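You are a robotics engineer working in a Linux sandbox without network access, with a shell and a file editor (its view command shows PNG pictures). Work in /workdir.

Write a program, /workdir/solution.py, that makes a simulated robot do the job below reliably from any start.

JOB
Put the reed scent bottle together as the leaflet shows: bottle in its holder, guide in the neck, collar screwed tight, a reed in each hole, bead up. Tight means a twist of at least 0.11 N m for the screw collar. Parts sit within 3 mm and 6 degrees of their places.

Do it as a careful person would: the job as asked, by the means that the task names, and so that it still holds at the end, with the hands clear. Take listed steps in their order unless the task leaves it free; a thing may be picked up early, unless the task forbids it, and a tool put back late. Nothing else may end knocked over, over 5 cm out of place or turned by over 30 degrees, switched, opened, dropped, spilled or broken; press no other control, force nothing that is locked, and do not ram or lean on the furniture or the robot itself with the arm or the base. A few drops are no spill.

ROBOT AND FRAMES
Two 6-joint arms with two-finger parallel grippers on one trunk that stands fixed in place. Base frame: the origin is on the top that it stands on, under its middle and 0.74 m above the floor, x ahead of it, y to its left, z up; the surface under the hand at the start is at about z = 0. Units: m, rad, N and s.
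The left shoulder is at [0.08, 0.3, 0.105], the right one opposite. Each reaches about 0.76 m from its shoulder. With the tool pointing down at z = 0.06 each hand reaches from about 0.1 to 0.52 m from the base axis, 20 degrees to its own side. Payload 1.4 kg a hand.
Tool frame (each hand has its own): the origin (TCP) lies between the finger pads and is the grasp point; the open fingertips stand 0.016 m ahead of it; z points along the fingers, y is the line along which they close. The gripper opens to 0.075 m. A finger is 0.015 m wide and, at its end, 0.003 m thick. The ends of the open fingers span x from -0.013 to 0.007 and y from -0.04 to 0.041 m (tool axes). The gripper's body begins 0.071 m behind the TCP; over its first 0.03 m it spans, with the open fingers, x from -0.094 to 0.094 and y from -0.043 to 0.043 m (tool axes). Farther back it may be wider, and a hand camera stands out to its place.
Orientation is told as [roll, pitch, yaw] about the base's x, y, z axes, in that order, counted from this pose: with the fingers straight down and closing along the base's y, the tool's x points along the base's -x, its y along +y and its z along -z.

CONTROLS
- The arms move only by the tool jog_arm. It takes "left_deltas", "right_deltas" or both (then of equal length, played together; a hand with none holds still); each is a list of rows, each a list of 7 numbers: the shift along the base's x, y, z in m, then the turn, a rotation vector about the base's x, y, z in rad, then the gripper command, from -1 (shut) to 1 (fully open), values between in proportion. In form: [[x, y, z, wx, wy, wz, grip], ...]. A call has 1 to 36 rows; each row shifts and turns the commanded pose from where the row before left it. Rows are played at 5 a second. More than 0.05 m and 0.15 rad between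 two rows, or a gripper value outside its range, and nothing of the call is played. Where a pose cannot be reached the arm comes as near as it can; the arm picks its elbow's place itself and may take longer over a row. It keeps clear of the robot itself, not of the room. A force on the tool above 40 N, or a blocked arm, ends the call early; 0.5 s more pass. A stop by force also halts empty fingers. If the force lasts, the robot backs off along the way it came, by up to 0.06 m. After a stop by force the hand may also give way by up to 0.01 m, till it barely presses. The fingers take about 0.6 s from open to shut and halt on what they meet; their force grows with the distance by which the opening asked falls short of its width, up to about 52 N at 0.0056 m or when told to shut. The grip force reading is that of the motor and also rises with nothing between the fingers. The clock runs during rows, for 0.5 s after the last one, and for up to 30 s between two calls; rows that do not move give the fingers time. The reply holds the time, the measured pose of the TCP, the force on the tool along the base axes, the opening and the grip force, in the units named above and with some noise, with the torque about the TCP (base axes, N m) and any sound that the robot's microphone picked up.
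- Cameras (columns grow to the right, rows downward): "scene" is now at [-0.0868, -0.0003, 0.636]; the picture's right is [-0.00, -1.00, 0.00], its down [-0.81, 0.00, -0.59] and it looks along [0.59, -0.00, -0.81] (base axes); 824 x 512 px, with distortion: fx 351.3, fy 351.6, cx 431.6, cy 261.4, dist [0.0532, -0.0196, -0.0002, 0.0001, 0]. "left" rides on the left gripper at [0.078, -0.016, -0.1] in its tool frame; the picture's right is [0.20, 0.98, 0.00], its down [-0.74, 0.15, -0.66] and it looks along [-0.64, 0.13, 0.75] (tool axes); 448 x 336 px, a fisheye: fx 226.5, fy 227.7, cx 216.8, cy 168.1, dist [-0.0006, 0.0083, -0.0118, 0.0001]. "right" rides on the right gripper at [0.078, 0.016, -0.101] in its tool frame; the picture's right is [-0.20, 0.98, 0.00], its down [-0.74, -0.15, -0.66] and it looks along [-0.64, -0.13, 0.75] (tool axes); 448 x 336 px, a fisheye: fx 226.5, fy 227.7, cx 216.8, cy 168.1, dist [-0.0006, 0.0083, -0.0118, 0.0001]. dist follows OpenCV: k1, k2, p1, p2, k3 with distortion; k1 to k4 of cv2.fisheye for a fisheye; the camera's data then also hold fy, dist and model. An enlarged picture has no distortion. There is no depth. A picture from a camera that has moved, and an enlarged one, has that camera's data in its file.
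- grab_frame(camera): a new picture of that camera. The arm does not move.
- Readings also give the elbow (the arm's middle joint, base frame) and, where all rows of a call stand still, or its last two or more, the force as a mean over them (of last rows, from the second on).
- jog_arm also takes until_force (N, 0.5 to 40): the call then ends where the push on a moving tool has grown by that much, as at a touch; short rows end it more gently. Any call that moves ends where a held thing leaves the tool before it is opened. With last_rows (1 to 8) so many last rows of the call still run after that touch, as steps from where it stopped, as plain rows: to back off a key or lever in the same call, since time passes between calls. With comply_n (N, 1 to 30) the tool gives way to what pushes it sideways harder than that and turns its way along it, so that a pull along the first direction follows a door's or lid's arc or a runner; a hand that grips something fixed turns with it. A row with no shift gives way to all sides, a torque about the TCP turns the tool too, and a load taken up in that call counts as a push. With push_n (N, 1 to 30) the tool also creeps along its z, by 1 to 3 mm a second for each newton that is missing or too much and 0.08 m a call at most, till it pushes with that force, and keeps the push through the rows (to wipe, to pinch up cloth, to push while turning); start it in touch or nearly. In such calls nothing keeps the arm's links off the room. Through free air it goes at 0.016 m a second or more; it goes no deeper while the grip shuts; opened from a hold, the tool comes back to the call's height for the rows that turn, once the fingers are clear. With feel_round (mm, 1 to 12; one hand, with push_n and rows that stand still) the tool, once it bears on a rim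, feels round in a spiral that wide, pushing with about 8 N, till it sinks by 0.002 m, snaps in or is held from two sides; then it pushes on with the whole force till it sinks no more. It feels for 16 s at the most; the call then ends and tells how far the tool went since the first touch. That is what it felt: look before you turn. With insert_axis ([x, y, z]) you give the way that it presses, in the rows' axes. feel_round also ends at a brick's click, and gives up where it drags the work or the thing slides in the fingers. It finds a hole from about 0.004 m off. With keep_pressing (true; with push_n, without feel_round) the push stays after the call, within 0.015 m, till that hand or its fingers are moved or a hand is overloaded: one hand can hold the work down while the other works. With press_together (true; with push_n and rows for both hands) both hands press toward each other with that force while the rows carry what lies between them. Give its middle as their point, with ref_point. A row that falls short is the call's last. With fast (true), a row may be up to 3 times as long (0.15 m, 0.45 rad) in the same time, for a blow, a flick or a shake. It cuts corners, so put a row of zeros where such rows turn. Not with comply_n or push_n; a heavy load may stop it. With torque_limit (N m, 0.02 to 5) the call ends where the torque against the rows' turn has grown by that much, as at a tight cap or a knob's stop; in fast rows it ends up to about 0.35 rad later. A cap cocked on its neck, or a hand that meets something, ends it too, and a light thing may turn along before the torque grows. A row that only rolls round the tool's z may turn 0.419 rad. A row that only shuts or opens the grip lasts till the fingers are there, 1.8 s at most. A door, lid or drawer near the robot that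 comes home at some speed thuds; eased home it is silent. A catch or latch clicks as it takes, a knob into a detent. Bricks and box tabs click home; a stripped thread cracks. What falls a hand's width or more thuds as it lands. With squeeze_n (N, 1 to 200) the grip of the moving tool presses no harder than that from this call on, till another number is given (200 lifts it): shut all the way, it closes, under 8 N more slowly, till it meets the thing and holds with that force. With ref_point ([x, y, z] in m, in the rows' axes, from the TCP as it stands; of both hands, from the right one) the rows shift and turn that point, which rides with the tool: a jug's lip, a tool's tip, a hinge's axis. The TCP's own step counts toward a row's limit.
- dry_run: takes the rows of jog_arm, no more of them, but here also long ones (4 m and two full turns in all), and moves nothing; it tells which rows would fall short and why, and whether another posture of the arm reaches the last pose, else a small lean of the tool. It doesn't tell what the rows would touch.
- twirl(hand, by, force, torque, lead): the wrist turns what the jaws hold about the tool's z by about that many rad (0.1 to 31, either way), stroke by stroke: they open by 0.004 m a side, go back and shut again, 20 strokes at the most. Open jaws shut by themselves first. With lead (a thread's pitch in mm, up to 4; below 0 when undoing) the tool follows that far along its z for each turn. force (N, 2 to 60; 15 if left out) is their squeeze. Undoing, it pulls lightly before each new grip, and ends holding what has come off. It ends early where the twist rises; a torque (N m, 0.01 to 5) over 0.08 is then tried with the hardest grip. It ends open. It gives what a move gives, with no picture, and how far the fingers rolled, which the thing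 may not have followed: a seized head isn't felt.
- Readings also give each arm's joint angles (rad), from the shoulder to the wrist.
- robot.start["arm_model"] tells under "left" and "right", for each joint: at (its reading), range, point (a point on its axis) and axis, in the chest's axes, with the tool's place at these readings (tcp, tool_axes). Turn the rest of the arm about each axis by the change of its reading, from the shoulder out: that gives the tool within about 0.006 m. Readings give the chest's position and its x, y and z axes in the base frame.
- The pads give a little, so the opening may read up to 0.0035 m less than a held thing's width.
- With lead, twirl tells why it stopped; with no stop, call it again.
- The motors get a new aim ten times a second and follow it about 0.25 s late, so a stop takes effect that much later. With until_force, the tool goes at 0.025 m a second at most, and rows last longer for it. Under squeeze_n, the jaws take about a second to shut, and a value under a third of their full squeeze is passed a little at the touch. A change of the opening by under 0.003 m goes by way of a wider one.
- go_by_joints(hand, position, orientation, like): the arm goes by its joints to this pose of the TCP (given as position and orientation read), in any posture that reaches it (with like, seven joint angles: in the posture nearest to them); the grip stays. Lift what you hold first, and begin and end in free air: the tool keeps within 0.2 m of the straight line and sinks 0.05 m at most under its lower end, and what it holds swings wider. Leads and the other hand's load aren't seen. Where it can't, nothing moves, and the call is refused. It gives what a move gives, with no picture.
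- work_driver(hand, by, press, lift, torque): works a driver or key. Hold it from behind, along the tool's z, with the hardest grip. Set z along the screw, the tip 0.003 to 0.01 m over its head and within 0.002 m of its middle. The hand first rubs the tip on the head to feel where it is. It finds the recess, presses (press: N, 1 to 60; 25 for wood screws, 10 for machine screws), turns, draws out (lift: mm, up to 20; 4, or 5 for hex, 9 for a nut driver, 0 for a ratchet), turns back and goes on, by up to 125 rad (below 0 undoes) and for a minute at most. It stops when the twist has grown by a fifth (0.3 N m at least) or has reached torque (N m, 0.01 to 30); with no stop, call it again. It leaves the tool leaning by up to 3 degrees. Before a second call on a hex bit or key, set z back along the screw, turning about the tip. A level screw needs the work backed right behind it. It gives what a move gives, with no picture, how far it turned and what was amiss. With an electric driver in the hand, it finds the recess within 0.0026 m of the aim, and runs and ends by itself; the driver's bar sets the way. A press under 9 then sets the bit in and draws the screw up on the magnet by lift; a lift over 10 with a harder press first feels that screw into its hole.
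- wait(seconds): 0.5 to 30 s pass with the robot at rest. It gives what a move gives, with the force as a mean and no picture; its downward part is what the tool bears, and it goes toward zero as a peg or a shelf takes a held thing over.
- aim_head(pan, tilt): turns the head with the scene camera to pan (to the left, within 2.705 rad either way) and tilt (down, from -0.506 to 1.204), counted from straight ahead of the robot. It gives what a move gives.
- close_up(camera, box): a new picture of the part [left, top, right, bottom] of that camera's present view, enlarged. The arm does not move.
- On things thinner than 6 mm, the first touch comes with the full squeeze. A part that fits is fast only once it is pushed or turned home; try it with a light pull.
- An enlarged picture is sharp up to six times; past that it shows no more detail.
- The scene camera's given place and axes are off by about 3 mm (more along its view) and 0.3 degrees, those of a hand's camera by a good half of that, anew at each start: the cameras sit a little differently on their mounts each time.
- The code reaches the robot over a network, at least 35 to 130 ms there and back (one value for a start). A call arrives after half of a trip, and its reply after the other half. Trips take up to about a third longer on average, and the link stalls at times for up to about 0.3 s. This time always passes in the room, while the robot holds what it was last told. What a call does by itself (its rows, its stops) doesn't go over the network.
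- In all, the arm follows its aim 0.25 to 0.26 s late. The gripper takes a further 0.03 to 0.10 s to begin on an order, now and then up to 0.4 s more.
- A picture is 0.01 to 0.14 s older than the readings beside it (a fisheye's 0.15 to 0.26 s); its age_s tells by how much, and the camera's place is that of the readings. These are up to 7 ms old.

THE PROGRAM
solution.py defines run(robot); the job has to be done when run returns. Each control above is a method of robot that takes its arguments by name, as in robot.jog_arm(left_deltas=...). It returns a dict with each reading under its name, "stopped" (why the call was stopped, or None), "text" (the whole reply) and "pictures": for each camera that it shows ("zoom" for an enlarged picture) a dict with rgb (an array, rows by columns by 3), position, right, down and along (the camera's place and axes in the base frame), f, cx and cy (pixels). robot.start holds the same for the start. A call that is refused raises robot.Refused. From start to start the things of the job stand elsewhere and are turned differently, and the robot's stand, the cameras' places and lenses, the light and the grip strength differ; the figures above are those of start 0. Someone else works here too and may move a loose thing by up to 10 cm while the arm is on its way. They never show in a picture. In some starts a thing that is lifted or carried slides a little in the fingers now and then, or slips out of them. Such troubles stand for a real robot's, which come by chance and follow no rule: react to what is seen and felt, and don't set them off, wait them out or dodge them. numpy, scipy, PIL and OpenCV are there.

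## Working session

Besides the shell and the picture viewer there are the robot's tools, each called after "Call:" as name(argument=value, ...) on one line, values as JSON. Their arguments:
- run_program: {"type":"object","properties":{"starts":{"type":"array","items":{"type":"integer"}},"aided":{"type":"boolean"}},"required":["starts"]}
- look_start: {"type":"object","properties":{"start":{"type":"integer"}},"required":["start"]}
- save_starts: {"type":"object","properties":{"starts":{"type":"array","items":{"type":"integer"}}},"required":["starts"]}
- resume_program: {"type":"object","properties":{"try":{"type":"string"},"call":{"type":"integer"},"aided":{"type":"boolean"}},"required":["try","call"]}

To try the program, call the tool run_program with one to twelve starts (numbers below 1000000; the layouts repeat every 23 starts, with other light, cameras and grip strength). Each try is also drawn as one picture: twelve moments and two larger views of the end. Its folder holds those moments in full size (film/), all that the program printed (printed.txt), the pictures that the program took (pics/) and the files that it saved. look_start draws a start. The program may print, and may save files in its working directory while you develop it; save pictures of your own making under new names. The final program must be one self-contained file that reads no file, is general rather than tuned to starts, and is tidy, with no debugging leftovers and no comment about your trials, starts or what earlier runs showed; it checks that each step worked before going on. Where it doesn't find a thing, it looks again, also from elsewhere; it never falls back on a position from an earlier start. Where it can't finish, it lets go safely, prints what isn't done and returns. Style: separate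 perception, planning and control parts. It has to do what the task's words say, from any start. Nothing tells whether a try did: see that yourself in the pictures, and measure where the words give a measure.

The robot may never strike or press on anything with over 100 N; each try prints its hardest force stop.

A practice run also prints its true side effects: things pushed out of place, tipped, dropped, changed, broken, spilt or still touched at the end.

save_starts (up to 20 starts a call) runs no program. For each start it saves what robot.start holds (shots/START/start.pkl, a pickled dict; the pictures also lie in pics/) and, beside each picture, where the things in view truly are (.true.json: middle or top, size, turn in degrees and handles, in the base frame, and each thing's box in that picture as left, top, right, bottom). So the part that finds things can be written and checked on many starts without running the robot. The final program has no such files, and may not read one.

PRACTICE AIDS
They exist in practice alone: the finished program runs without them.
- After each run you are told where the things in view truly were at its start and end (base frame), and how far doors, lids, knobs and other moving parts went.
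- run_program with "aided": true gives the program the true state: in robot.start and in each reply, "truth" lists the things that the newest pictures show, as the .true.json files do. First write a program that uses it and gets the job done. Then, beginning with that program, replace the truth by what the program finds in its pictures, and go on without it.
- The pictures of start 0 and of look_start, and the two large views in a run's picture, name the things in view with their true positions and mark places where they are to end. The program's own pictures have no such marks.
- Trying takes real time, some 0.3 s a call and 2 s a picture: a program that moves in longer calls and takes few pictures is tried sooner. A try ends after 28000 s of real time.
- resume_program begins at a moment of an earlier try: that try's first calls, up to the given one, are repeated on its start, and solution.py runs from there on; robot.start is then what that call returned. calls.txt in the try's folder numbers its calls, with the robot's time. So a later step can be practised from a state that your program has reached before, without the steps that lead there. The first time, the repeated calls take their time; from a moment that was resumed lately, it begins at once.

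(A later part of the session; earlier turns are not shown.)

Call:
run_program(starts=[6], aided=true)

```text
start 6: the program ran to its end; ended at 1 s after 9 calls; force stops 0; side effects: none; picture: runs/003_start6/film.png
truly, at the start (base frame, m): diffuser bottle middle [0.363, 0.27, 0.044], turned -159.0 degrees; reed guide middle [0.205, -0.091, 0.011], turned -79.0 degrees; diffuser reed middle [0.387, -0.194, 0.089], turned -119.0 degrees; diffuser reed middle [0.371, -0.224, 0.089], turned -119.0 degrees; diffuser reed middle [0.354, -0.254, 0.089], turned -119.0 degrees; diffuser reed middle [0.34, -0.286, 0.089], turned -99.0 degrees; diffuser reed middle [0.321, -0.313, 0.089], turned -119.0 degrees; screw collar middle [0.473, 0.006, 0.01], turned -35.0 degrees; reed rack middle [0.356, -0.254, 0.022], turned -119.0 degrees; bottle holder middle [0.35, -0.08, 0.016], turned -90.0 degrees; leaflet middle [0.631, -0.056, 0.133], turned -86.0 degrees
truly, at the end (base frame, m): diffuser bottle middle [0.363, 0.27, 0.044], turned -159.0 degrees; reed guide middle [0.205, -0.091, 0.011], turned -79.0 degrees; diffuser reed middle [0.387, -0.194, 0.089], turned -119.0 degrees; diffuser reed middle [0.371, -0.224, 0.089], turned -119.0 degrees; diffuser reed middle [0.354, -0.254, 0.089], turned -119.0 degrees; diffuser reed middle [0.34, -0.286, 0.089], turned -99.0 degrees; diffuser reed middle [0.321, -0.313, 0.089], turned -119.0 degrees; screw collar middle [0.473, 0.006, 0.01], turned -35.0 degrees; reed rack middle [0.356, -0.254, 0.022], turned -119.0 degrees; bottle holder middle [0.35, -0.08, 0.016], turned -90.0 degrees; leaflet middle [0.631, -0.056, 0.133], turned -86.0 degrees
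0e-04,  6.361e-01]), 'right': array([ 0.0069, -1.    ,  0.    ]), 'down': array([-0.8071, -0.0055, -0.5904]), 'along': array([ 0.5903,  0.0041, -0.8071]), 'f': 2076.4, 'cx': -43.2, 'cy': 1161.3, 'age_s': 0.035, 'rgb': (511, 824, 3)}
None 6.06 times; it has an f, cx and cy of its own
{'position': array([-8.670e-02,  5.000e-04,  6.361e-01]), 'right': array([ 0.0069, -1.    ,  0.    ]), 'down': array([-0.8071, -0.0055, -0.5904]), 'along': array([ 0.5903,  0.0041, -0.8071]), 'f': 2416.1, 'cx': 527.2, 'cy': 821.6, 'age_s': 0.049, 'rgb': (511, 824, 3)}
None 6.05 times; it has an f, cx and cy of its own
{'position': array([-8.670e-02,  5.000e-04,  6.361e-01]), 'right': array([ 0.0069, -1.    ,  0.    ]), 'down': array([-0.8071, -0.0055, -0.5904]), 'along': array([ 0.5903,  0.0041, -0.8071]), 'f': 2411.5, 'cx': -149.3, 'cy': 819.5, 'age_s': 0.039, 'rgb': (511, 824, 3)}
None 7.34 times; it has an f, cx and cy of its own
{'position': array([-8.670e-02,  5.000e-04,  6.361e-01]), 'right': array([ 0.0069, -1.    ,  0.    ]), 'down': array([-0.8071, -0.0055, -0.5904]), 'along': array([ 0.5903,  0.0041, -0.8071]), 'f': 2922.6, 'cx': 1442.6, 'cy': 338.6, 'age_s': 0.052, 'rgb': (511, 824, 3)}
None 11.39 times; it has an f, cx and cy of its own
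{'position': array([-8.670e-02,  5.000e-04,  6.361e-01]), 'right': array([ 0.0069, -1.    ,  0.    ]), 'down': array([-0.8071, -0.0055, -0.5904]), 'along': array([ 0.5903,  0.0041, -0.8071]), 'f': 4538.0, 'cx': 401.7, 'cy': 697.7, 'age_s': 0.056, 'rgb': (511, 824, 3)}
None 12.81 times; it has an f, cx and cy of its own
{'position': array([-8.670e-02,  5.000e-04,  6.361e-01]), 'right': array([ 0.0069, -1.    ,  0.    ]), 'down': array([-0.8071, -0.0055, -0.5904]), 'along': array([ 0.5903,  0.0041, -0.8071]), 'f': 5104.0, 'cx': -333.7, 'cy': -747.3, 'age_s': 0.036, 'rgb': (511, 824, 3)}
None 6.64 times; it has an f, cx and cy of its own
{'position': array([-8.670e-02,  5.000e-04,  6.361e-01]), 'right': array([ 0.0069, -1.    ,  0.    ]), 'down': array([-0.8071, -0.0055, -0.5904]), 'along': array([ 0.5903,  0.0041, -0.8071]), 'f': 2646.7, 'cx': 91.6, 'cy': 221.5, 'age_s': 0.039, 'rgb': (511, 824, 3)}
None 4.28 times; it has an f, cx and cy of its own
{'position': array([-8.670e-02,  5.000e-04,  6.361e-01]), 'right': array([ 0.0069, -1.    ,  0.    ]), 'down': array([-0.8071, -0.0055, -0.5904]), 'along': array([ 0.5903,  0.0041, -0.8071]), 'f': 1703.7, 'cx': -236.0, 'cy': 325.0, 'age_s': 0.053, 'rgb': (511, 824, 3)}
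['Refused', 'start']
```

```bash
cd /workdir; ls -R runs/003_start6; head -c 2500 runs/003_start6/printed.txt; cat runs/003_start6/calls.txt; cat > /tmp/mont.py <<'E'
import sys, cv2, numpy as np
def mont(files,out,cols=2,scale=1.0):
    ims=[cv2.imread(f) if isinstance(f,str) else f for f in files]
    ims=[cv2.resize(i,None,fx=scale,fy=scale,interpolation=cv2.INTER_AREA if scale<1 else cv2.INTER_CUBIC) for i in ims]
    h=max(i.shape[0] for i in ims); w=max(i.shape[1] for i in ims)
    rows=(len(ims)+cols-1)//cols
    M=np.zeros((rows*h,cols*w,3),np.uint8)
    for k,i in enumerate(ims):
        M[k//cols*h:k//cols*h+i.shape[0],k%cols*w:k%cols*w+i.shape[1]]=i
    cv2.imwrite(out,M)
if __name__=='__main__':
    mont(sys.argv[4:],sys.argv[1],int(sys.argv[2]),float(sys.argv[3]))
E
f=($(ls runs/003_start6/pics/*zoom*.png)); python3 /tmp/mont.py /tmp/m1.png 2 1 ${f[@]:0:4};  python3 /tmp/mont.py /tmp/m2.png 2 1 ${f[@]:4:5}
```

```text
runs/003_start6:
calls.txt
film
film.png
pics
printed.txt
solution.py

runs/003_start6/film:
00_0s.png
01_0s.png
02_0s.png
03_0s.png
04_0s.png
05_0s.png
06_1s.png
07_1s.png
08_1s.png
09_1s.png
10_1s.png
11_1s.png

runs/003_start6/pics:
000_left.json
000_left.png
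000_right.json
000_right.png
000_scene.json
000_scene.png
001_zoom.json
001_zoom.png
002_zoom.json
002_zoom.png
003_zoom.json
003_zoom.png
004_zoom.json
004_zoom.png
005_zoom.json
005_zoom.png
006_zoom.json
006_zoom.png
007_zoom.json
007_zoom.png
008_zoom.json
008_zoom.png
009_zoom.json
009_zoom.png
{'stopped': None, 'clock': 0.0, 'left_position': [0.3997, 0.2926, 0.114], 'left_orientation': [-0.018, -0.006, 0.004], 'left_ft_force': [0.0, 0.4, -0.9], 'left_wrist_torque': [-0.02, -0.04, 0.01], 'left_grip_width': 0.0752, 'left_gripper_force': 0.0, 'left_joint angles': [0.01, 0.433, 0.0, 1.34, 1.365, 1.553, 0.016], 'left_elbow': [0.1898, 0.2965, 0.3476], 'right_position': [0.3985, -0.2929, 0.1201], 'right_orientation': [0.019, 0.019, -0.007], 'right_ft_force': [-0.3, 0.3, -0.1], 'right_wrist_torque': [-0.01, 0.0, -0.04], 'right_grip_width': 0.075, 'right_gripper_force': 0.1, 'right_joint angles': [0.009, 0.454, 0.0, 1.29, 1.417, 1.552, 0.016], 'right_elbow': [0.1948, -0.2992, 0.339], 'chest position': [0.0, -0.0, 0.1049], 'chest axes': [[1.0, 0.0, 0.0], [0.0, 1.0, 0.0], [0.0, 0.0, 1.0]], 'head pan, tilt': [0.007, 0.939], 'truth': [{'name': 'diffuser bottle', 'centre': [0.363, 0.27, 0.044], 'size': [0.05, 0.05, 0.088], 'yaw': -159.0, 'tilt': 0, 'foot_top_z': [0.0, 0.088]}, {'name': 'reed guide', 'centre': [0.205, -0.091, 0.011], 'size': [0.037, 0.037, 0.022], 'yaw': -79.0, 'tilt': 0, 'foot_top_z': [0.0, 0.022]}, {'name': 'diffuser reed', 'centre': [0.387, -0.194, 0.089], 'size': [0.011, 0.011, 0.161], 'yaw': -119.0, 'tilt': 1, 'foot_top_z': [0.008, 0.169]}, {'name': 'diffuser reed', 'centre': [0.371, -0.224, 0.089], 'size': [0.011, 0.011, 0.161], 'yaw': -119.0, 'tilt': 1, 'foot_top_z': [0.008, 0.169]}, {'name': 'diffuser reed', 'centre': [0.354, -0.254, 0.089], 'size': [0.011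, 0.011, 0.161], 'yaw': -119.0, 'tilt': 1, 'foot_top_z': [0.008, 0.169]}, {'name': 'diffuser reed', 'centre': [0.34, -0.286, 0.089], 'size': [0.011, 0.011, 0.161], 'yaw': -99.0, 'tilt': 2, 'foot_top_z': [0.008, 0.169]}, {'name': 'diffuser reed', 'centre': [0.321, -0.313, 0.089], 'size': [0.011, 0.011, 0.161], 'yaw': -119.0, 'tilt': 1, 'foot_top_z': [0.008, 0.169]}, {'name': 'screw collar', 'centre': [0.473, 0.006, 0.01], 'size': [0.049, 0.049, 0.019], 'yaw': -35.0, 'tilt': 0, 'foot_top_z': [0.0, 0.019]}, {'name': 'reed rack', 'centre': [0.356, -0.254, 0.022], 'size': [0.18, 0.06, 0.044], 'yaw': -119.0, 'tilt': 0, 'foot_top_z': [0.0, 0.044]}, {'name': 'bottle holder', 'centre': [0.35, -0.08, 0.016], 'size': [0.12, 0.12, 0.032], 'yaw': -90.0, 'tilt': 0, 'foot_top_z': [0.0, 0.032]}, {'name': 'leaflet', 'centre': [0.631, -0.056, 0.133], 'size': [0.42, 0.193, 0.265], 'yaw': -86.0, 'tilt': 0, 'foot_top_z': [0.0, 0.265]}]}
{'name': 'diffuser bottle', 'centre': [0.363, 0.27, 0.044], 'size': [1 0.1 s close_up
2 0.1 s close_up
3 0.2 s close_up
4 0.3 s close_up
5 0.4 s close_up
6 0.5 s close_up
7 0.5 s close_up
8 0.6 s close_up
9 0.7 s close_up
```

View /tmp/m1.png

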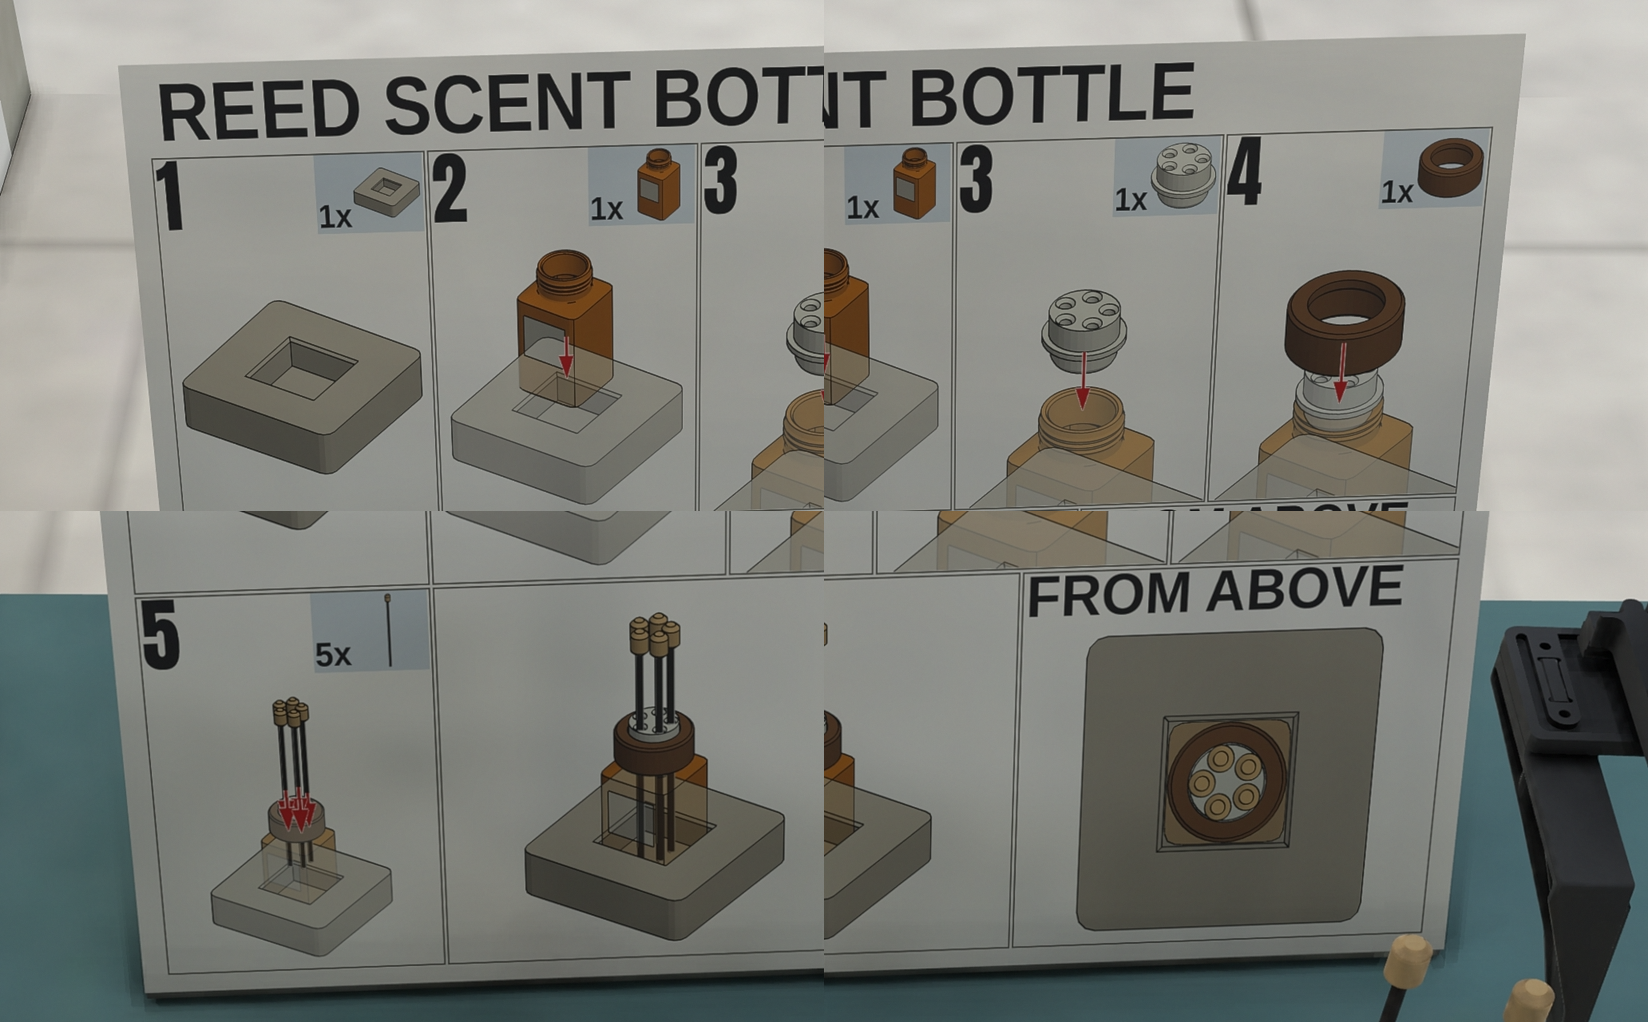

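View /tmp/m2.png

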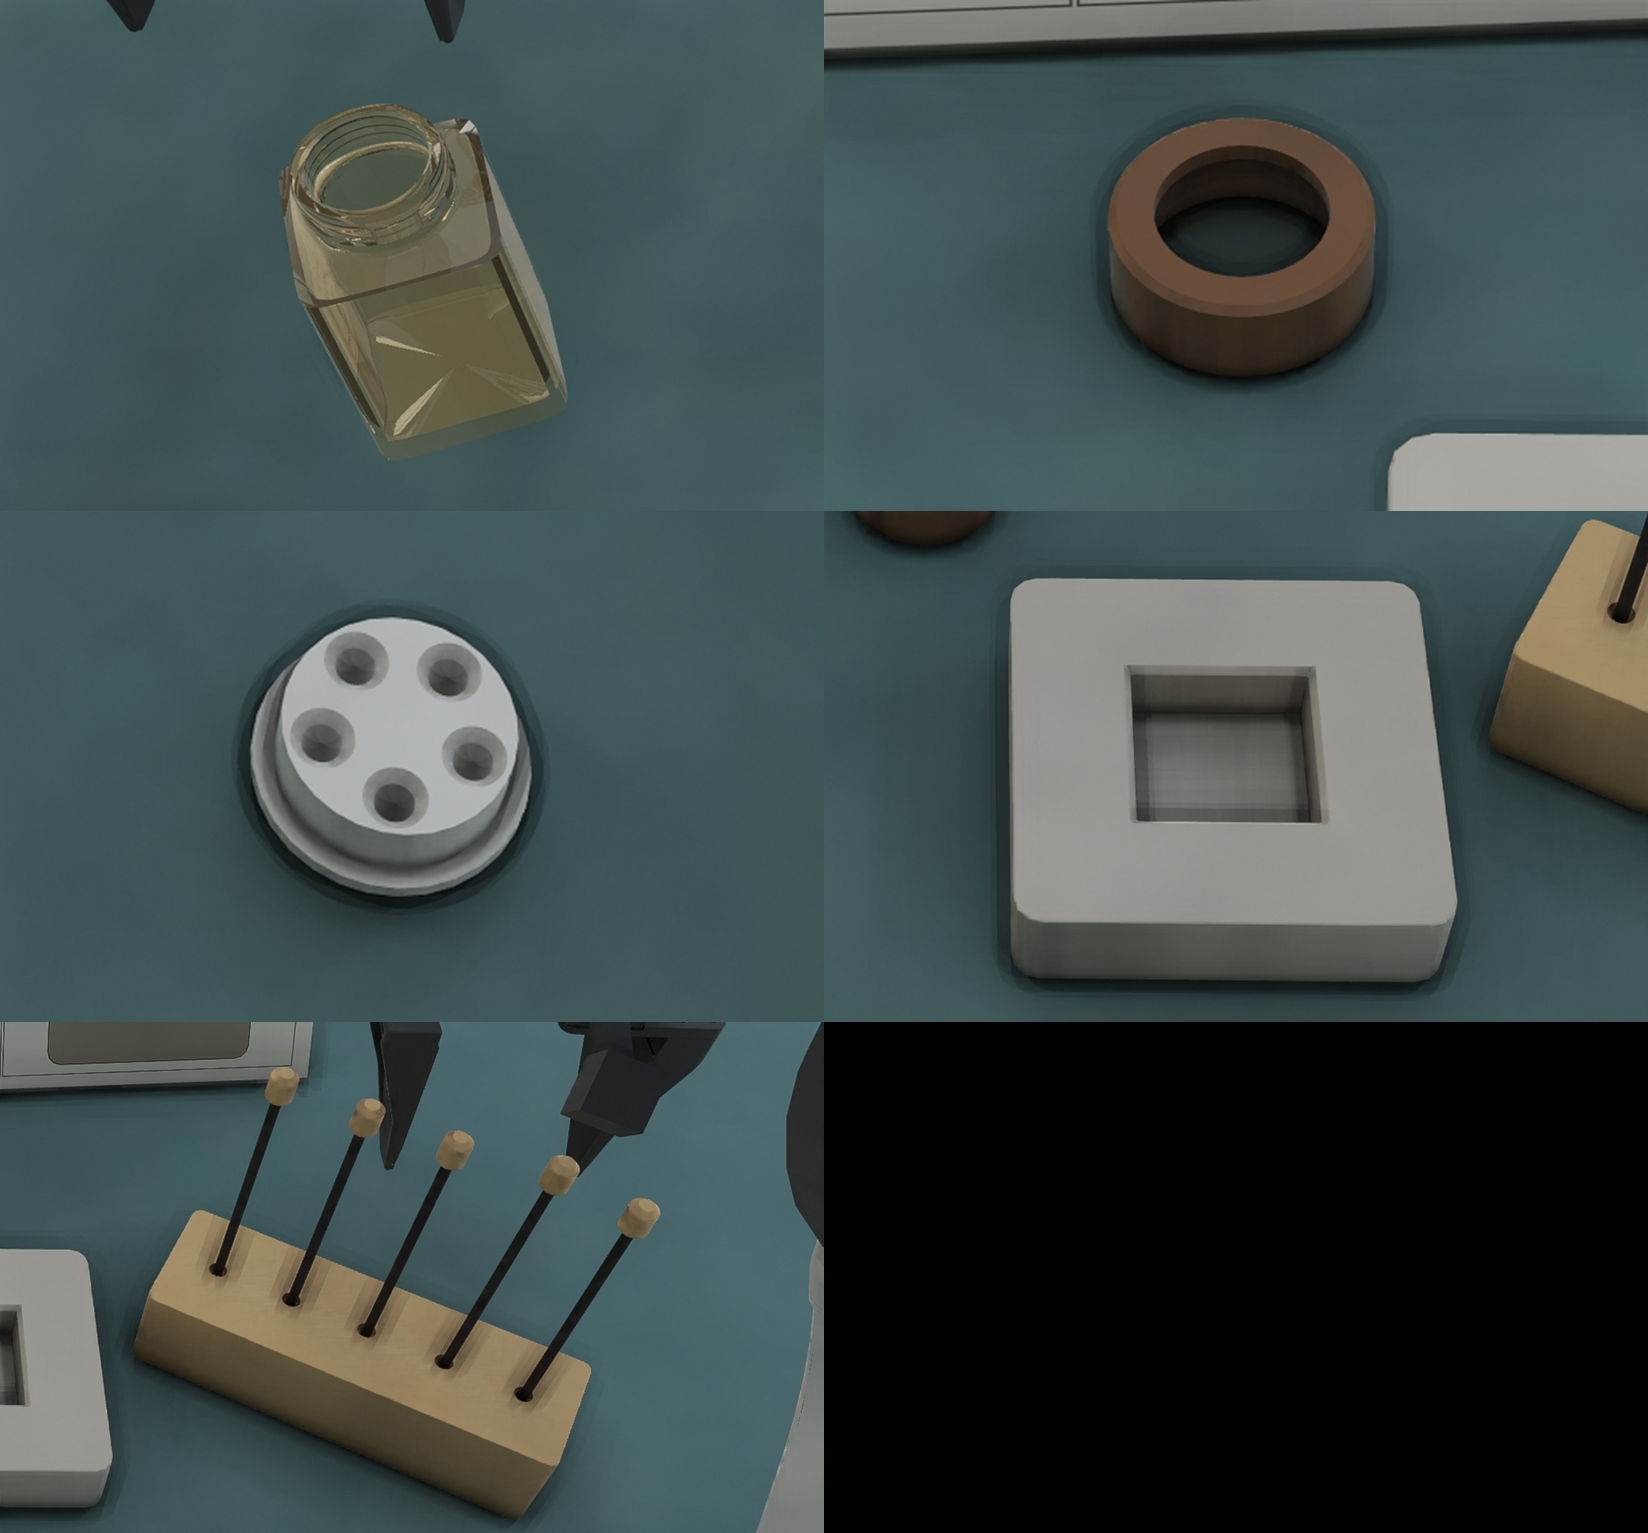

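View /workdir/runs/003_start6/film.png

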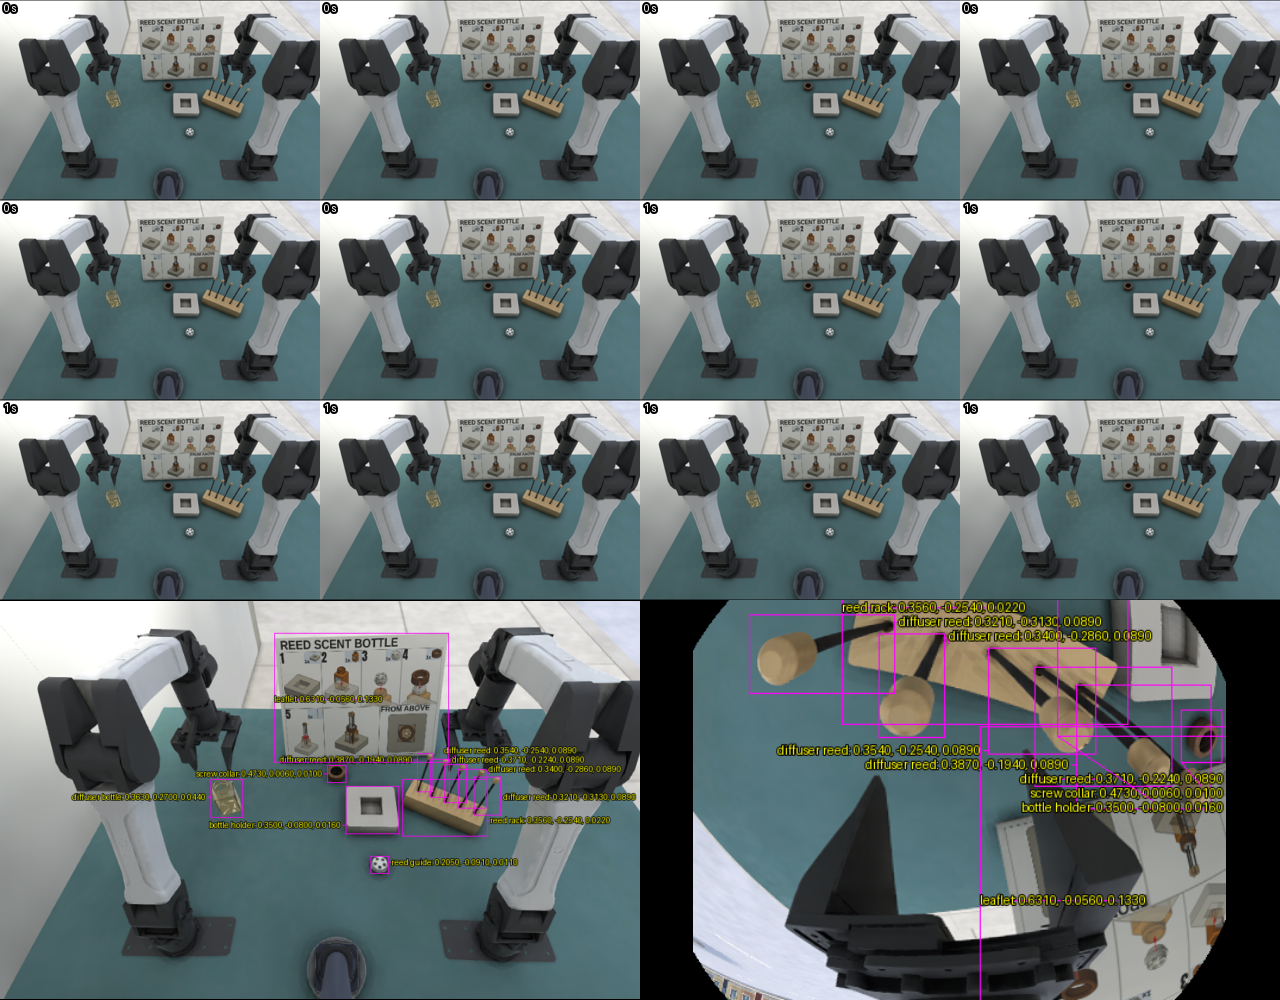

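```bash
cd /workdir; python3 -c "import matplotlib; print(matplotlib.__version__)"; pip list 2>/dev/null | head -40; cat > /tmp/a.py <<'E'
import pickle, json, numpy as np, cv2, glob, os
tiles=[]
for i in list(range(27))+[28,29,31]:
    s=pickle.load(open(f'shots/{i}/start.pkl','rb'))
    th={}
    for c in ('scene','left','right'):
        for x in json.load(open(f'shots/{i}/pics/000_{c}.true.json'))['things']:
            th.setdefault(x['name'],{})[tuple(x['centre'])]=x
    g=lambda n: (str(list(th[n].values())[0]['centre'][:2])+str(int(list(th[n].values())[0]['yaw']))) if n in th else '?'
    print(i,'H',g('bottle holder'),'B',g('diffuser bottle'),'G',g('reed guide'),'C',g('screw collar'),'R',g('reed rack'),'L',g('leaflet'),len(th['diffuser reed']))
    print('    L',np.round(s['left_position'],2),np.round(s['left_orientation'],1),'R',np.round(s['right_position'],2),np.round(s['right_orientation'],1),s['head pan, tilt'],int(s['pictures']['scene']['f']),int(s['pictures']['left']['f']),s['pictures']['scene']['position'])
E
python3 /tmp/a.py; python3 /tmp/mont.py /tmp/m1.png 3 0.66 $(for i in 12 13 14 15 16 17 18 19 20 21 22 23; do echo shots/$i/pics/000_scene.png; done)
```

```text
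0 H [0.35, 0.02]-90 B [0.229, 0.178]-113 G [0.339, 0.388]103 C [0.292, 0.271]110 R [0.332, -0.229]-80 L [0.591, 0.157]-77 5
    L [0.4  0.29 0.12] [-0. -0.  0.] R [ 0.4  -0.29  0.12] [ 0.  0. -0.] [-0.005, 0.941] 351 226 [-8.68e-02 -3.00e-04  6.36e-01]
1 H ? B [0.231, 0.047]-166 G [0.144, -0.116]161 C [0.24, 0.18]15 R [0.253, -0.373]-55 L [0.516, -0.096]-81 5
    L [0.4  0.29 0.12] [-0.  0.  0.] R [ 0.19 -0.63  0.12] [ 0.  0. -0.] [-0.133, 1.094] 351 226 [-0.0971 -0.0083  0.6255]
2 H [0.2, -0.18]-90 B [0.084, -0.116]-43 G [0.25, 0.068]178 C [0.179, 0.137]29 R [0.332, -0.369]-88 L [0.495, -0.175]-88 5
    L [0.4  0.29 0.12] [-0.  0.  0.] R [ 0.4  -0.3   0.13] [ 0.  0. -0.] [-0.248, 1.058] 428 226 [-0.0961 -0.0162  0.6278]
3 H [0.25, -0.13]-90 B [0.126, -0.015]75 G [0.081, -0.085]-20 C [0.196, 0.129]146 R [0.201, -0.335]-61 L [0.452, -0.06]-82 5
    L [0.4  0.29 0.11] [-0.  0.  0.] R [ 0.31 -0.29  0.12] [ 0.  0. -0.] [-0.237, 1.201] 360 226 [-0.1056 -0.0131  0.6192]
4 H [0.25, -0.23]-90 B [0.216, -0.052]-5 G [0.267, -0.377]161 C [0.377, -0.082]131 R [0.371, -0.388]-96 L ? 5
    L [0.4  0.29 0.11] [-0.  0.  0.] R [ 0.19 -0.63  0.13] [-0. -0. -0.] [-0.269, 1.023] 372 226 [-0.0942 -0.0181  0.6302]
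5 H ? B [0.263, 0.083]-85 G [0.359, -0.024]50 C [0.035, -0.134]-171 R [0.334, -0.378]-97 L ? 5
    L [0.4  0.29 0.12] [-0.  0.  0.] R [ 0.19 -0.63  0.11] [-0. -0. -0.] [-0.349, 1.038] 356 226 [-0.0968 -0.023   0.6292]
6 H [0.35, -0.08]-90 B [0.363, 0.27]-159 G [0.205, -0.091]-79 C [0.473, 0.006]-35 R [0.356, -0.254]-119 L [0.631, -0.056]-86 5
    L [0.4  0.29 0.11] [-0. -0.  0.] R [ 0.4  -0.29  0.12] [ 0.  0. -0.] [0.007, 0.939] 398 226 [-8.670e-02  5.000e-04  6.361e-01]
7 H [0.35, -0.18]-90 B [0.161, -0.237]109 G [0.249, -0.048]60 C [0.289, 0.138]-20 R [0.397, -0.391]-55 L ? 5
    L [0.4  0.29 0.12] [-0. -0.  0.] R [ 0.16 -0.53  0.12] [ 0. -0. -0.] [-0.333, 0.867] 389 226 [-0.0869 -0.0253  0.6415]
8 H [0.35, -0.13]-90 B [0.201, -0.2]-12 G [0.283, 0.093]-124 C [0.39, 0.111]149 R [0.391, -0.306]-82 L ? 5
    L [0.4  0.29 0.12] [-0. -0.  0.] R [ 0.16 -0.54  0.13] [-0. -0. -0.] [-0.3, 0.817] 355 226 [-0.0837 -0.0236  0.6455]
9 H [0.3, 0.07]-90 B [0.211, 0.35]8 G [0.168, -0.023]-3 C [0.171, 0.164]146 R [0.289, -0.127]-119 L [0.504, 0.009]-92 5
    L [0.4  0.29 0.12] [-0.  0.  0.] R [ 0.4  -0.29  0.12] [ 0.  0. -0.] [0.148, 1.1] 414 226 [-0.0976  0.0093  0.6251]
10 H [0.3, -0.23]-90 B [0.23, 0.114]131 G [0.363, -0.123]19 C [0.199, -0.119]-21 R [0.202, -0.447]-102 L [0.556, -0.347]-89 5
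    L [0.4  0.29 0.12] [-0.  0.  0.] R [ 0.4  -0.29  0.12] [ 0.  0. -0.] [-0.377, 1.168] 394 226 [-0.1058 -0.0214  0.621 ]
11 H [0.35, -0.23]-90 B [0.28, -0.034]47 G [0.374, -0.094]83 C [0.177, -0.132]-169 R [0.282, -0.408]-109 L ? 5
    L [0.4  0.29 0.11] [-0. -0.  0.] R [ 0.19 -0.63  0.12] [ 0.  0. -0.] [-0.627, 1.059] 358 226 [-0.1067 -0.0386  0.6277]
12 H ? B [0.11, -0.122]168 G [0.169, 0.027]147 C [0.342, -0.017]-175 R [0.24, -0.421]-121 L ? 5
    L [0.4  0.29 0.11] [-0. -0.  0.] R [ 0.19 -0.63  0.12] [ 0.  0. -0.] [-0.77, 0.997] 407 226 [-0.1098 -0.0486  0.632 ]
13 H [0.3, -0.03]-90 B [0.146, 0.19]-171 G [0.183, -0.057]63 C [0.105, -0.063]-78 R [0.339, -0.217]-69 L [0.527, 0.0]-86 5
    L [0.4  0.29 0.12] [-0. -0.  0.] R [ 0.4  -0.3   0.12] [-0.  0. -0.] [-0.208, 1.056] 384 226 [-0.0953 -0.0136  0.628 ]
14 H [0.3, -0.13]-90 B [0.126, -0.086]-180 G [0.411, -0.175]114 C [0.111, 0.016]152 R [0.29, -0.359]-83 L [0.561, -0.081]-90 5
    L [0.4  0.29 0.12] [-0.  0.  0.] R [ 0.19 -0.63  0.12] [ 0.  0. -0.] [-0.44, 0.988] 375 226 [-0.0963 -0.03    0.6326]
15 H [0.35, -0.18]-90 B [0.316, -0.04]-113 G [0.395, 0.074]-131 C [0.112, -0.05]-124 R [0.347, -0.361]-127 L [0.603, -0.104]-91 5
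    L [0.4  0.29 0.12] [-0.  0.  0.] R [ 0.16 -0.54  0.12] [ 0.  0. -0.] [-0.286, 1.025] 323 226 [-0.0947 -0.0192  0.6301]
16 H [0.35, 0.12]-90 B [0.371, 0.391]-129 G [0.224, 0.052]-53 C [0.211, 0.393]25 R [0.266, -0.106]-61 L [0.593, 0.199]-77 5
    L [0.4  0.29 0.11] [-0.  0.  0.] R [ 0.4  -0.29  0.12] [ 0.  0. -0.] [0.276, 1.018] 405 226 [-0.094   0.0187  0.6306]
17 H [0.35, -0.08]-90 B [0.184, -0.005]44 G [0.235, -0.082]30 C [0.291, 0.202]-48 R [0.311, -0.248]-54 L [0.586, -0.147]-97 5
    L [0.4  0.29 0.12] [-0.  0.  0.] R [ 0.39 -0.22  0.12] [ 0.  0. -0.] [-0.346, 1.044] 408 226 [-0.097  -0.0226  0.6288]
18 H [0.35, 0.12]-90 B [0.337, 0.256]59 G [0.21, 0.118]66 C [0.363, 0.398]-48 R [0.264, -0.087]-116 L [0.573, 0.034]-102 5
    L [0.4  0.29 0.12] [-0.  0.  0.] R [ 0.4  -0.29  0.12] [ 0.  0. -0.] [0.286, 1.033] 355 226 [-0.0952  0.0191  0.6294]
19 H [0.25, -0.08]-90 B [0.221, 0.086]-118 G [0.187, 0.192]21 C [0.121, 0.013]-39 R [0.146, -0.312]-91 L [0.484, -0.117]-81 5
    L [0.4  0.29 0.12] [-0.  0.  0.] R [ 0.4  -0.29  0.13] [ 0. -0. -0.] [-0.108, 1.035] 418 226 [-0.093  -0.0072  0.6294]
20 H [0.3, -0.13]-90 B [0.417, -0.134]128 G [0.185, -0.32]-98 C [0.195, -0.027]169 R [0.359, -0.313]-82 L [0.575, -0.057]-90 5
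    L [0.4  0.29 0.11] [-0.  0.  0.] R [ 0.4  -0.29  0.12] [0. 0. 0.] [-0.213, 0.951] 413 226 [-0.089  -0.0153  0.6353]
21 H [0.25, -0.13]-90 B [0.177, 0.071]-157 G [0.091, -0.056]156 C [0.3, 0.138]-36 R [0.338, -0.333]-120 L [0.542, -0.129]-89 5
    L [0.4  0.29 0.11] [-0. -0.  0.] R [ 0.4  -0.3   0.12] [ 0.  0. -0.] [-0.424, 0.951] 386 226 [-0.0938 -0.03    0.6353]
22 H [0.35, 0.12]-90 B [0.205, 0.079]-61 G [0.276, 0.353]68 C [0.383, 0.236]-156 R [0.33, -0.05]-88 L [0.585, 0.042]-87 5
    L [0.4  0.29 0.12] [-0. -0.  0.] R [ 0.4  -0.29  0.12] [ 0.  0. -0.] [0.332, 0.876] 319 226 [-0.0873  0.0251  0.6409]
23 H [0.35, 0.02]-90 B [0.229, 0.178]-113 G [0.339, 0.388]103 C [0.292, 0.271]110 R [0.332, -0.229]-80 L [0.591, 0.157]-77 5
    L [0.4  0.29 0.12] [-0. -0.  0.] R [ 0.4  -0.3   0.12] [-0.  0. -0.] [-0.077, 1.007] 353 226 [-0.091  -0.0052  0.6313]
24 H ? B [0.231, 0.047]-166 G [0.144, -0.116]161 C [0.24, 0.18]15 R [0.253, -0.373]-55 L [0.516, -0.096]-81 5
    L [0.4  0.29 0.12] [-0.  0.  0.] R [ 0.19 -0.63  0.12] [ 0.  0. -0.] [-0.075, 0.908] 358 226 [-0.0851 -0.0057  0.6384]
25 H [0.2, -0.18]-90 B [0.084, -0.116]-43 G [0.25, 0.068]178 C [0.179, 0.137]29 R [0.332, -0.369]-88 L [0.497, -0.175]-89 5
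    L [0.4  0.29 0.12] [-0.  0.  0.] R [ 0.4  -0.3   0.13] [ 0. -0.  0.] [-0.037, 0.942] 347 226 [-0.0869 -0.0026  0.6359]
26 H [0.25, -0.13]-90 B [0.126, -0.015]75 G [0.081, -0.085]-20 C [0.196, 0.129]146 R [0.2, -0.335]-60 L [0.452, -0.06]-82 5
    L [0.4  0.29 0.11] [-0.  0.  0.] R [ 0.31 -0.29  0.12] [ 0.  0. -0.] [-0.461, 1.079] 338 226 [-0.1022 -0.0287  0.6265]
28 H [0.3, -0.18]-90 B [0.263, 0.083]-85 G [0.359, -0.024]50 C [0.035, -0.134]-171 R [0.334, -0.378]-97 L ? 5
    L [0.4  0.29 0.12] [-0.  0.  0.] R [ 0.16 -0.55  0.13] [-0. -0. -0.] [-0.401, 1.119] 349 226 [-0.1031 -0.0241  0.624 ]
29 H [0.35, -0.08]-90 B [0.363, 0.27]-159 G [0.205, -0.091]-79 C [0.473, 0.006]-35 R [0.356, -0.254]-119 L [0.631, -0.056]-86 5
    L [0.4  0.29 0.11] [-0. -0.  0.] R [ 0.4  -0.29  0.12] [ 0.  0. -0.] [0.035, 1.018] 406 226 [-0.0915  0.0024  0.6305]
31 H [0.35, -0.13]-90 B [0.201, -0.2]-12 G [0.283, 0.093]-124 C [0.39, 0.111]149 R [0.391, -0.306]-82 L ? 5
    L [0.4  0.29 0.12] [-0. -0.  0.] R [ 0.16 -0.54  0.13] [-0. -0. -0.] [-0.188, 0.949] 370 226 [-0.0887 -0.0136  0.6353]Traceback (most recent call last):
  File "<string>", line 1, in <module>
    import matplotlib; print(matplotlib.__version__)
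    ^^^^^^^^^^^^^^^^^
ModuleNotFoundError: No module named 'matplotlib'
```

View /tmp/m1.png

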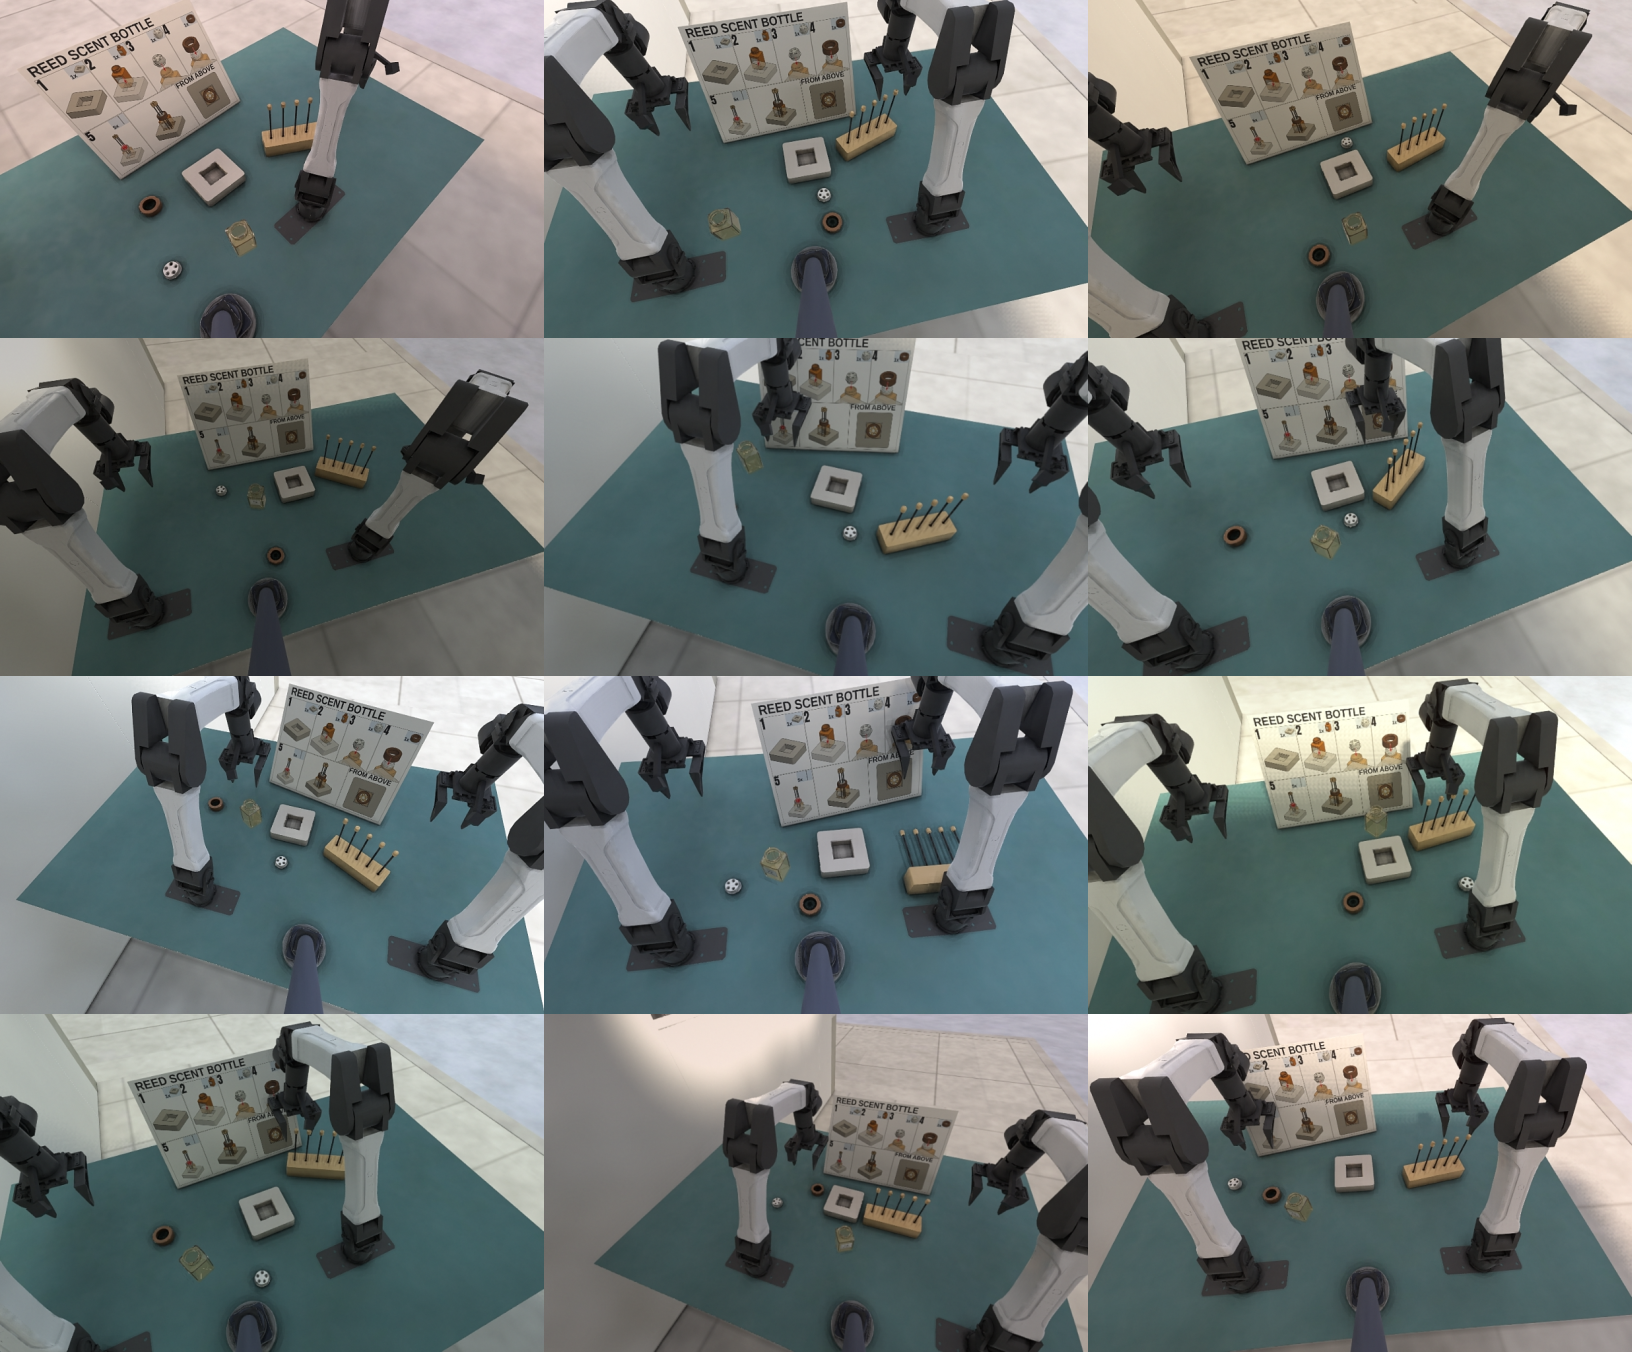

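```bash
cd /workdir; cat > solution.py <<'E'
import numpy as np, pickle, time, os
def show(r,h,tag):
    print(tag,r['clock'],r['stopped'],r[h+'_position'],r[h+'_orientation'],r[h+'_joint angles'],r[h+'_ft_force'],r[h+'_wrist_torque'],r[h+'_grip_width'],list(r.get('pictures',{}).keys()))
def run(robot):
    print(os.getcwd(),os.listdir('.'),os.path.exists('/workdir/shots'))
    r=robot.start; h='left'
    show(r,h,'start')
    def jog(rows,tag,**k):
        t=time.time()
        r=robot.jog_arm(left_deltas=rows,**k); show(r,h,tag+' %.1fs'%(time.time()-t)); return r
    r=jog([[0,0,0,0,0,0,1]],'zero'); print(r['text'])
    r=jog([[0,0,0,0,0,0,1]],'zero')
    r=jog([[0,0,0.02,0,0,0,1]],'up20')
    r=jog([[0,0,0,0,0,0,1]],'zero')
    r=jog([[-0.04,0,0,0,0,0,1]]*2,'back80')
    r=jog([[0,0,0,0,0,0,1]],'zero')
    for i in range(8): r=jog([[0.002,0,0,0,0,0,1]],'x+2')
    for i in range(8): r=jog([[0,0.002,0,0,0,0,1]],'y+2')
    for i in range(8): r=jog([[0,-0.002,0,0,0,0,1]],'y-2')
    for i in range(6): r=jog([[0,0,-0.002,0,0,0,1]],'z-2')
    r=robot.wait(seconds=2); show(r,h,'wait'); print(r['text'])
    r=robot.dry_run(left_deltas=[[0,0,0.2,0,0,0,1]]); print(r)
    t=time.time(); r=robot.grab_frame(camera='left'); print(time.time()-t,{k:v for k,v in r.items() if k!='pictures'})
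    t=time.time(); r=robot.close_up(camera='left',box=[100,20,340,200]); print(time.time()-t,r['text'],{k:(v if k!='rgb' else v.shape) for k,v in r['pictures']['zoom'].items()})
    t=time.time(); r=robot.close_up(camera='left',box=[300,10,400,110]); print(time.time()-t,r['text'],{k:(v if k!='rgb' else v.shape) for k,v in r['pictures']['zoom'].items()})
    r=robot.aim_head(pan=0,tilt=1.0); print(r['text'],list(r['pictures']))
    r=robot.go_by_joints(hand='left',position=[0.2,0.5,0.2],orientation=[0,-0.5,1.0]); show(r,h,'joints'); print(r['text'])
    r=jog([[0,0,0,0,0,0,1]],'zero')
    open('x.txt','w').write('hi')
E
```

```text
(no output)
```

Call:
run_program(starts=[0])

```text
start 0: the program ran to its end; ended at 33 s after 44 calls; force stops 0; side effects: none; picture: runs/004_start0/film.png
truly, at the start (base frame, m): diffuser bottle middle [0.229, 0.178, 0.044], turned -113.0 degrees; reed guide middle [0.339, 0.388, 0.011], turned 103.0 degrees; diffuser reed middle [0.319, -0.163, 0.089], turned -80.0 degrees; diffuser reed middle [0.325, -0.196, 0.089], turned -80.0 degrees; diffuser reed middle [0.334, -0.228, 0.089], turned -65.0 degrees; diffuser reed middle [0.336, -0.263, 0.089], turned -80.0 degrees; diffuser reed middle [0.342, -0.297, 0.089], turned -80.0 degrees; screw collar middle [0.292, 0.271, 0.01], turned 110.0 degrees; reed rack middle [0.332, -0.229, 0.022], turned -80.0 degrees; leaflet middle [0.591, 0.157, 0.133], turned -77.0 degrees; bottle holder middle [0.35, 0.02, 0.016], turned -90.0 degrees
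truly, at the end (base frame, m): diffuser bottle middle [0.229, 0.178, 0.044], turned -113.0 degrees; reed guide middle [0.339, 0.388, 0.011], turned 103.0 degrees; diffuser reed middle [0.319, -0.163, 0.089], turned -80.0 degrees; diffuser reed middle [0.325, -0.196, 0.089], turned -80.0 degrees; diffuser reed middle [0.334, -0.228, 0.089], turned -65.0 degrees; diffuser reed middle [0.336, -0.263, 0.089], turned -80.0 degrees; diffuser reed middle [0.342, -0.297, 0.089], turned -80.0 degrees; screw collar middle [0.292, 0.271, 0.01], turned 110.0 degrees; reed rack middle [0.332, -0.229, 0.022], turned -80.0 degrees; bottle holder middle [0.35, 0.02, 0.016], turned -90.0 degrees
aken', 'taken': ''}
1.97859525680542 1.40 times; it has an f, cx and cy of its own {'position': array([0.2542, 0.2797, 0.2306]), 'right': array([-0.2031,  0.9788, -0.0263]), 'down': array([0.7318, 0.1696, 0.66  ]), 'along': array([ 0.6505,  0.1148, -0.7508]), 'f': 318.2, 'cx': 216.1, 'cy': 337.4, 'age_s': 0.212, 'rgb': (448, 448, 3)}
1.707916259765625 1.97 times; it has an f, cx and cy of its own {'position': array([0.2542, 0.2797, 0.2306]), 'right': array([-0.2031,  0.9788, -0.0263]), 'down': array([0.7318, 0.1696, 0.66  ]), 'along': array([ 0.6505,  0.1148, -0.7508]), 'f': 445.1, 'cx': -175.4, 'cy': 552.2, 'age_s': 0.229, 'rgb': (448, 448, 3)}
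clock: 31.3
left_position: [0.3337, 0.2939, 0.1306]
left_orientation: [-0.025, -0.009, 0.002]
left_ft_force: [0.0, 0.9, 2.2]
left_wrist_torque: [0.0, 0.11, -0.03]
left_grip_width: 0.0749
left_gripper_force: 0.0
left_joint angles: [0.007, 0.164, 0.0, 1.625, 1.344, 1.548, 0.007]
left_elbow: [0.1225, 0.2995, 0.3654]
right_position: [0.3995, -0.2921, 0.1222]
right_orientation: [0.021, 0.009, -0.007]
right_ft_force: [0.0, -0.8, 1.4]
right_wrist_torque: [-0.02, 0.01, 0.01]
right_grip_width: 0.0748
right_gripper_force: 0.1
right_joint angles: [0.01, 0.447, 0.0, 1.288, 1.415, 1.548, 0.017]
right_elbow: [0.1948, -0.2996, 0.3444]
chest position: [0.0, 0.0002, 0.1051]
chest axes: [[1.0, 0.0, 0.0], [0.0, 1.0, 0.0], [0.0, 0.0, 1.0]]
head pan, tilt: [0.0, 0.998] []
joints 32.6 None [0.1993, 0.4952, 0.201] [-0.005, -0.48, 0.983] [-0.949, -0.351, 0.0, 1.833, 1.18, 1.581, 0.03] [1.2, 2.3, 2.5] [-0.1, 0.01, -0.06] 0.0749 []
clock: 32.6
left_position: [0.1993, 0.4952, 0.201]
left_orientation: [-0.005, -0.48, 0.983]
left_ft_force: [1.2, 2.3, 2.5]
left_wrist_torque: [-0.1, 0.01, -0.06]
left_grip_width: 0.0749
left_gripper_force: 0.1
left_joint angles: [-0.949, -0.351, 0.0, 1.833, 1.18, 1.581, 0.03]
left_elbow: [0.0207, 0.2418, 0.3524]
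right_position: [0.3995, -0.292, 0.1222]
right_orientation: [0.021, 0.009, -0.007]
right_ft_force: [0.7, -0.1, 0.6]
right_wrist_torque: [0.05, -0.03, 0.02]
right_grip_width: 0.0748
right_gripper_force: 0.0
right_joint angles: [0.01, 0.447, 0.0, 1.288, 1.415, 1.548, 0.017]
right_elbow: [0.1948, -0.2996, 0.3444]
chest position: [0.0, 0.0002, 0.1051]
chest axes: [[1.0, 0.0001, 0.0], [-0.0001, 1.0, 0.0], [0.0, 0.0, 1.0]]
head pan, tilt: [0.0, 0.998]
zero 1.9s 33.4 None [0.2, 0.4965, 0.2014] [-0.005, -0.485, 0.983] [-0.949, -0.351, 0.0, 1.833, 1.175, 1.581, 0.03] [-0.4, 1.9, 2.1] [-0.1, 0.04, -0.04] 0.0749 []
```

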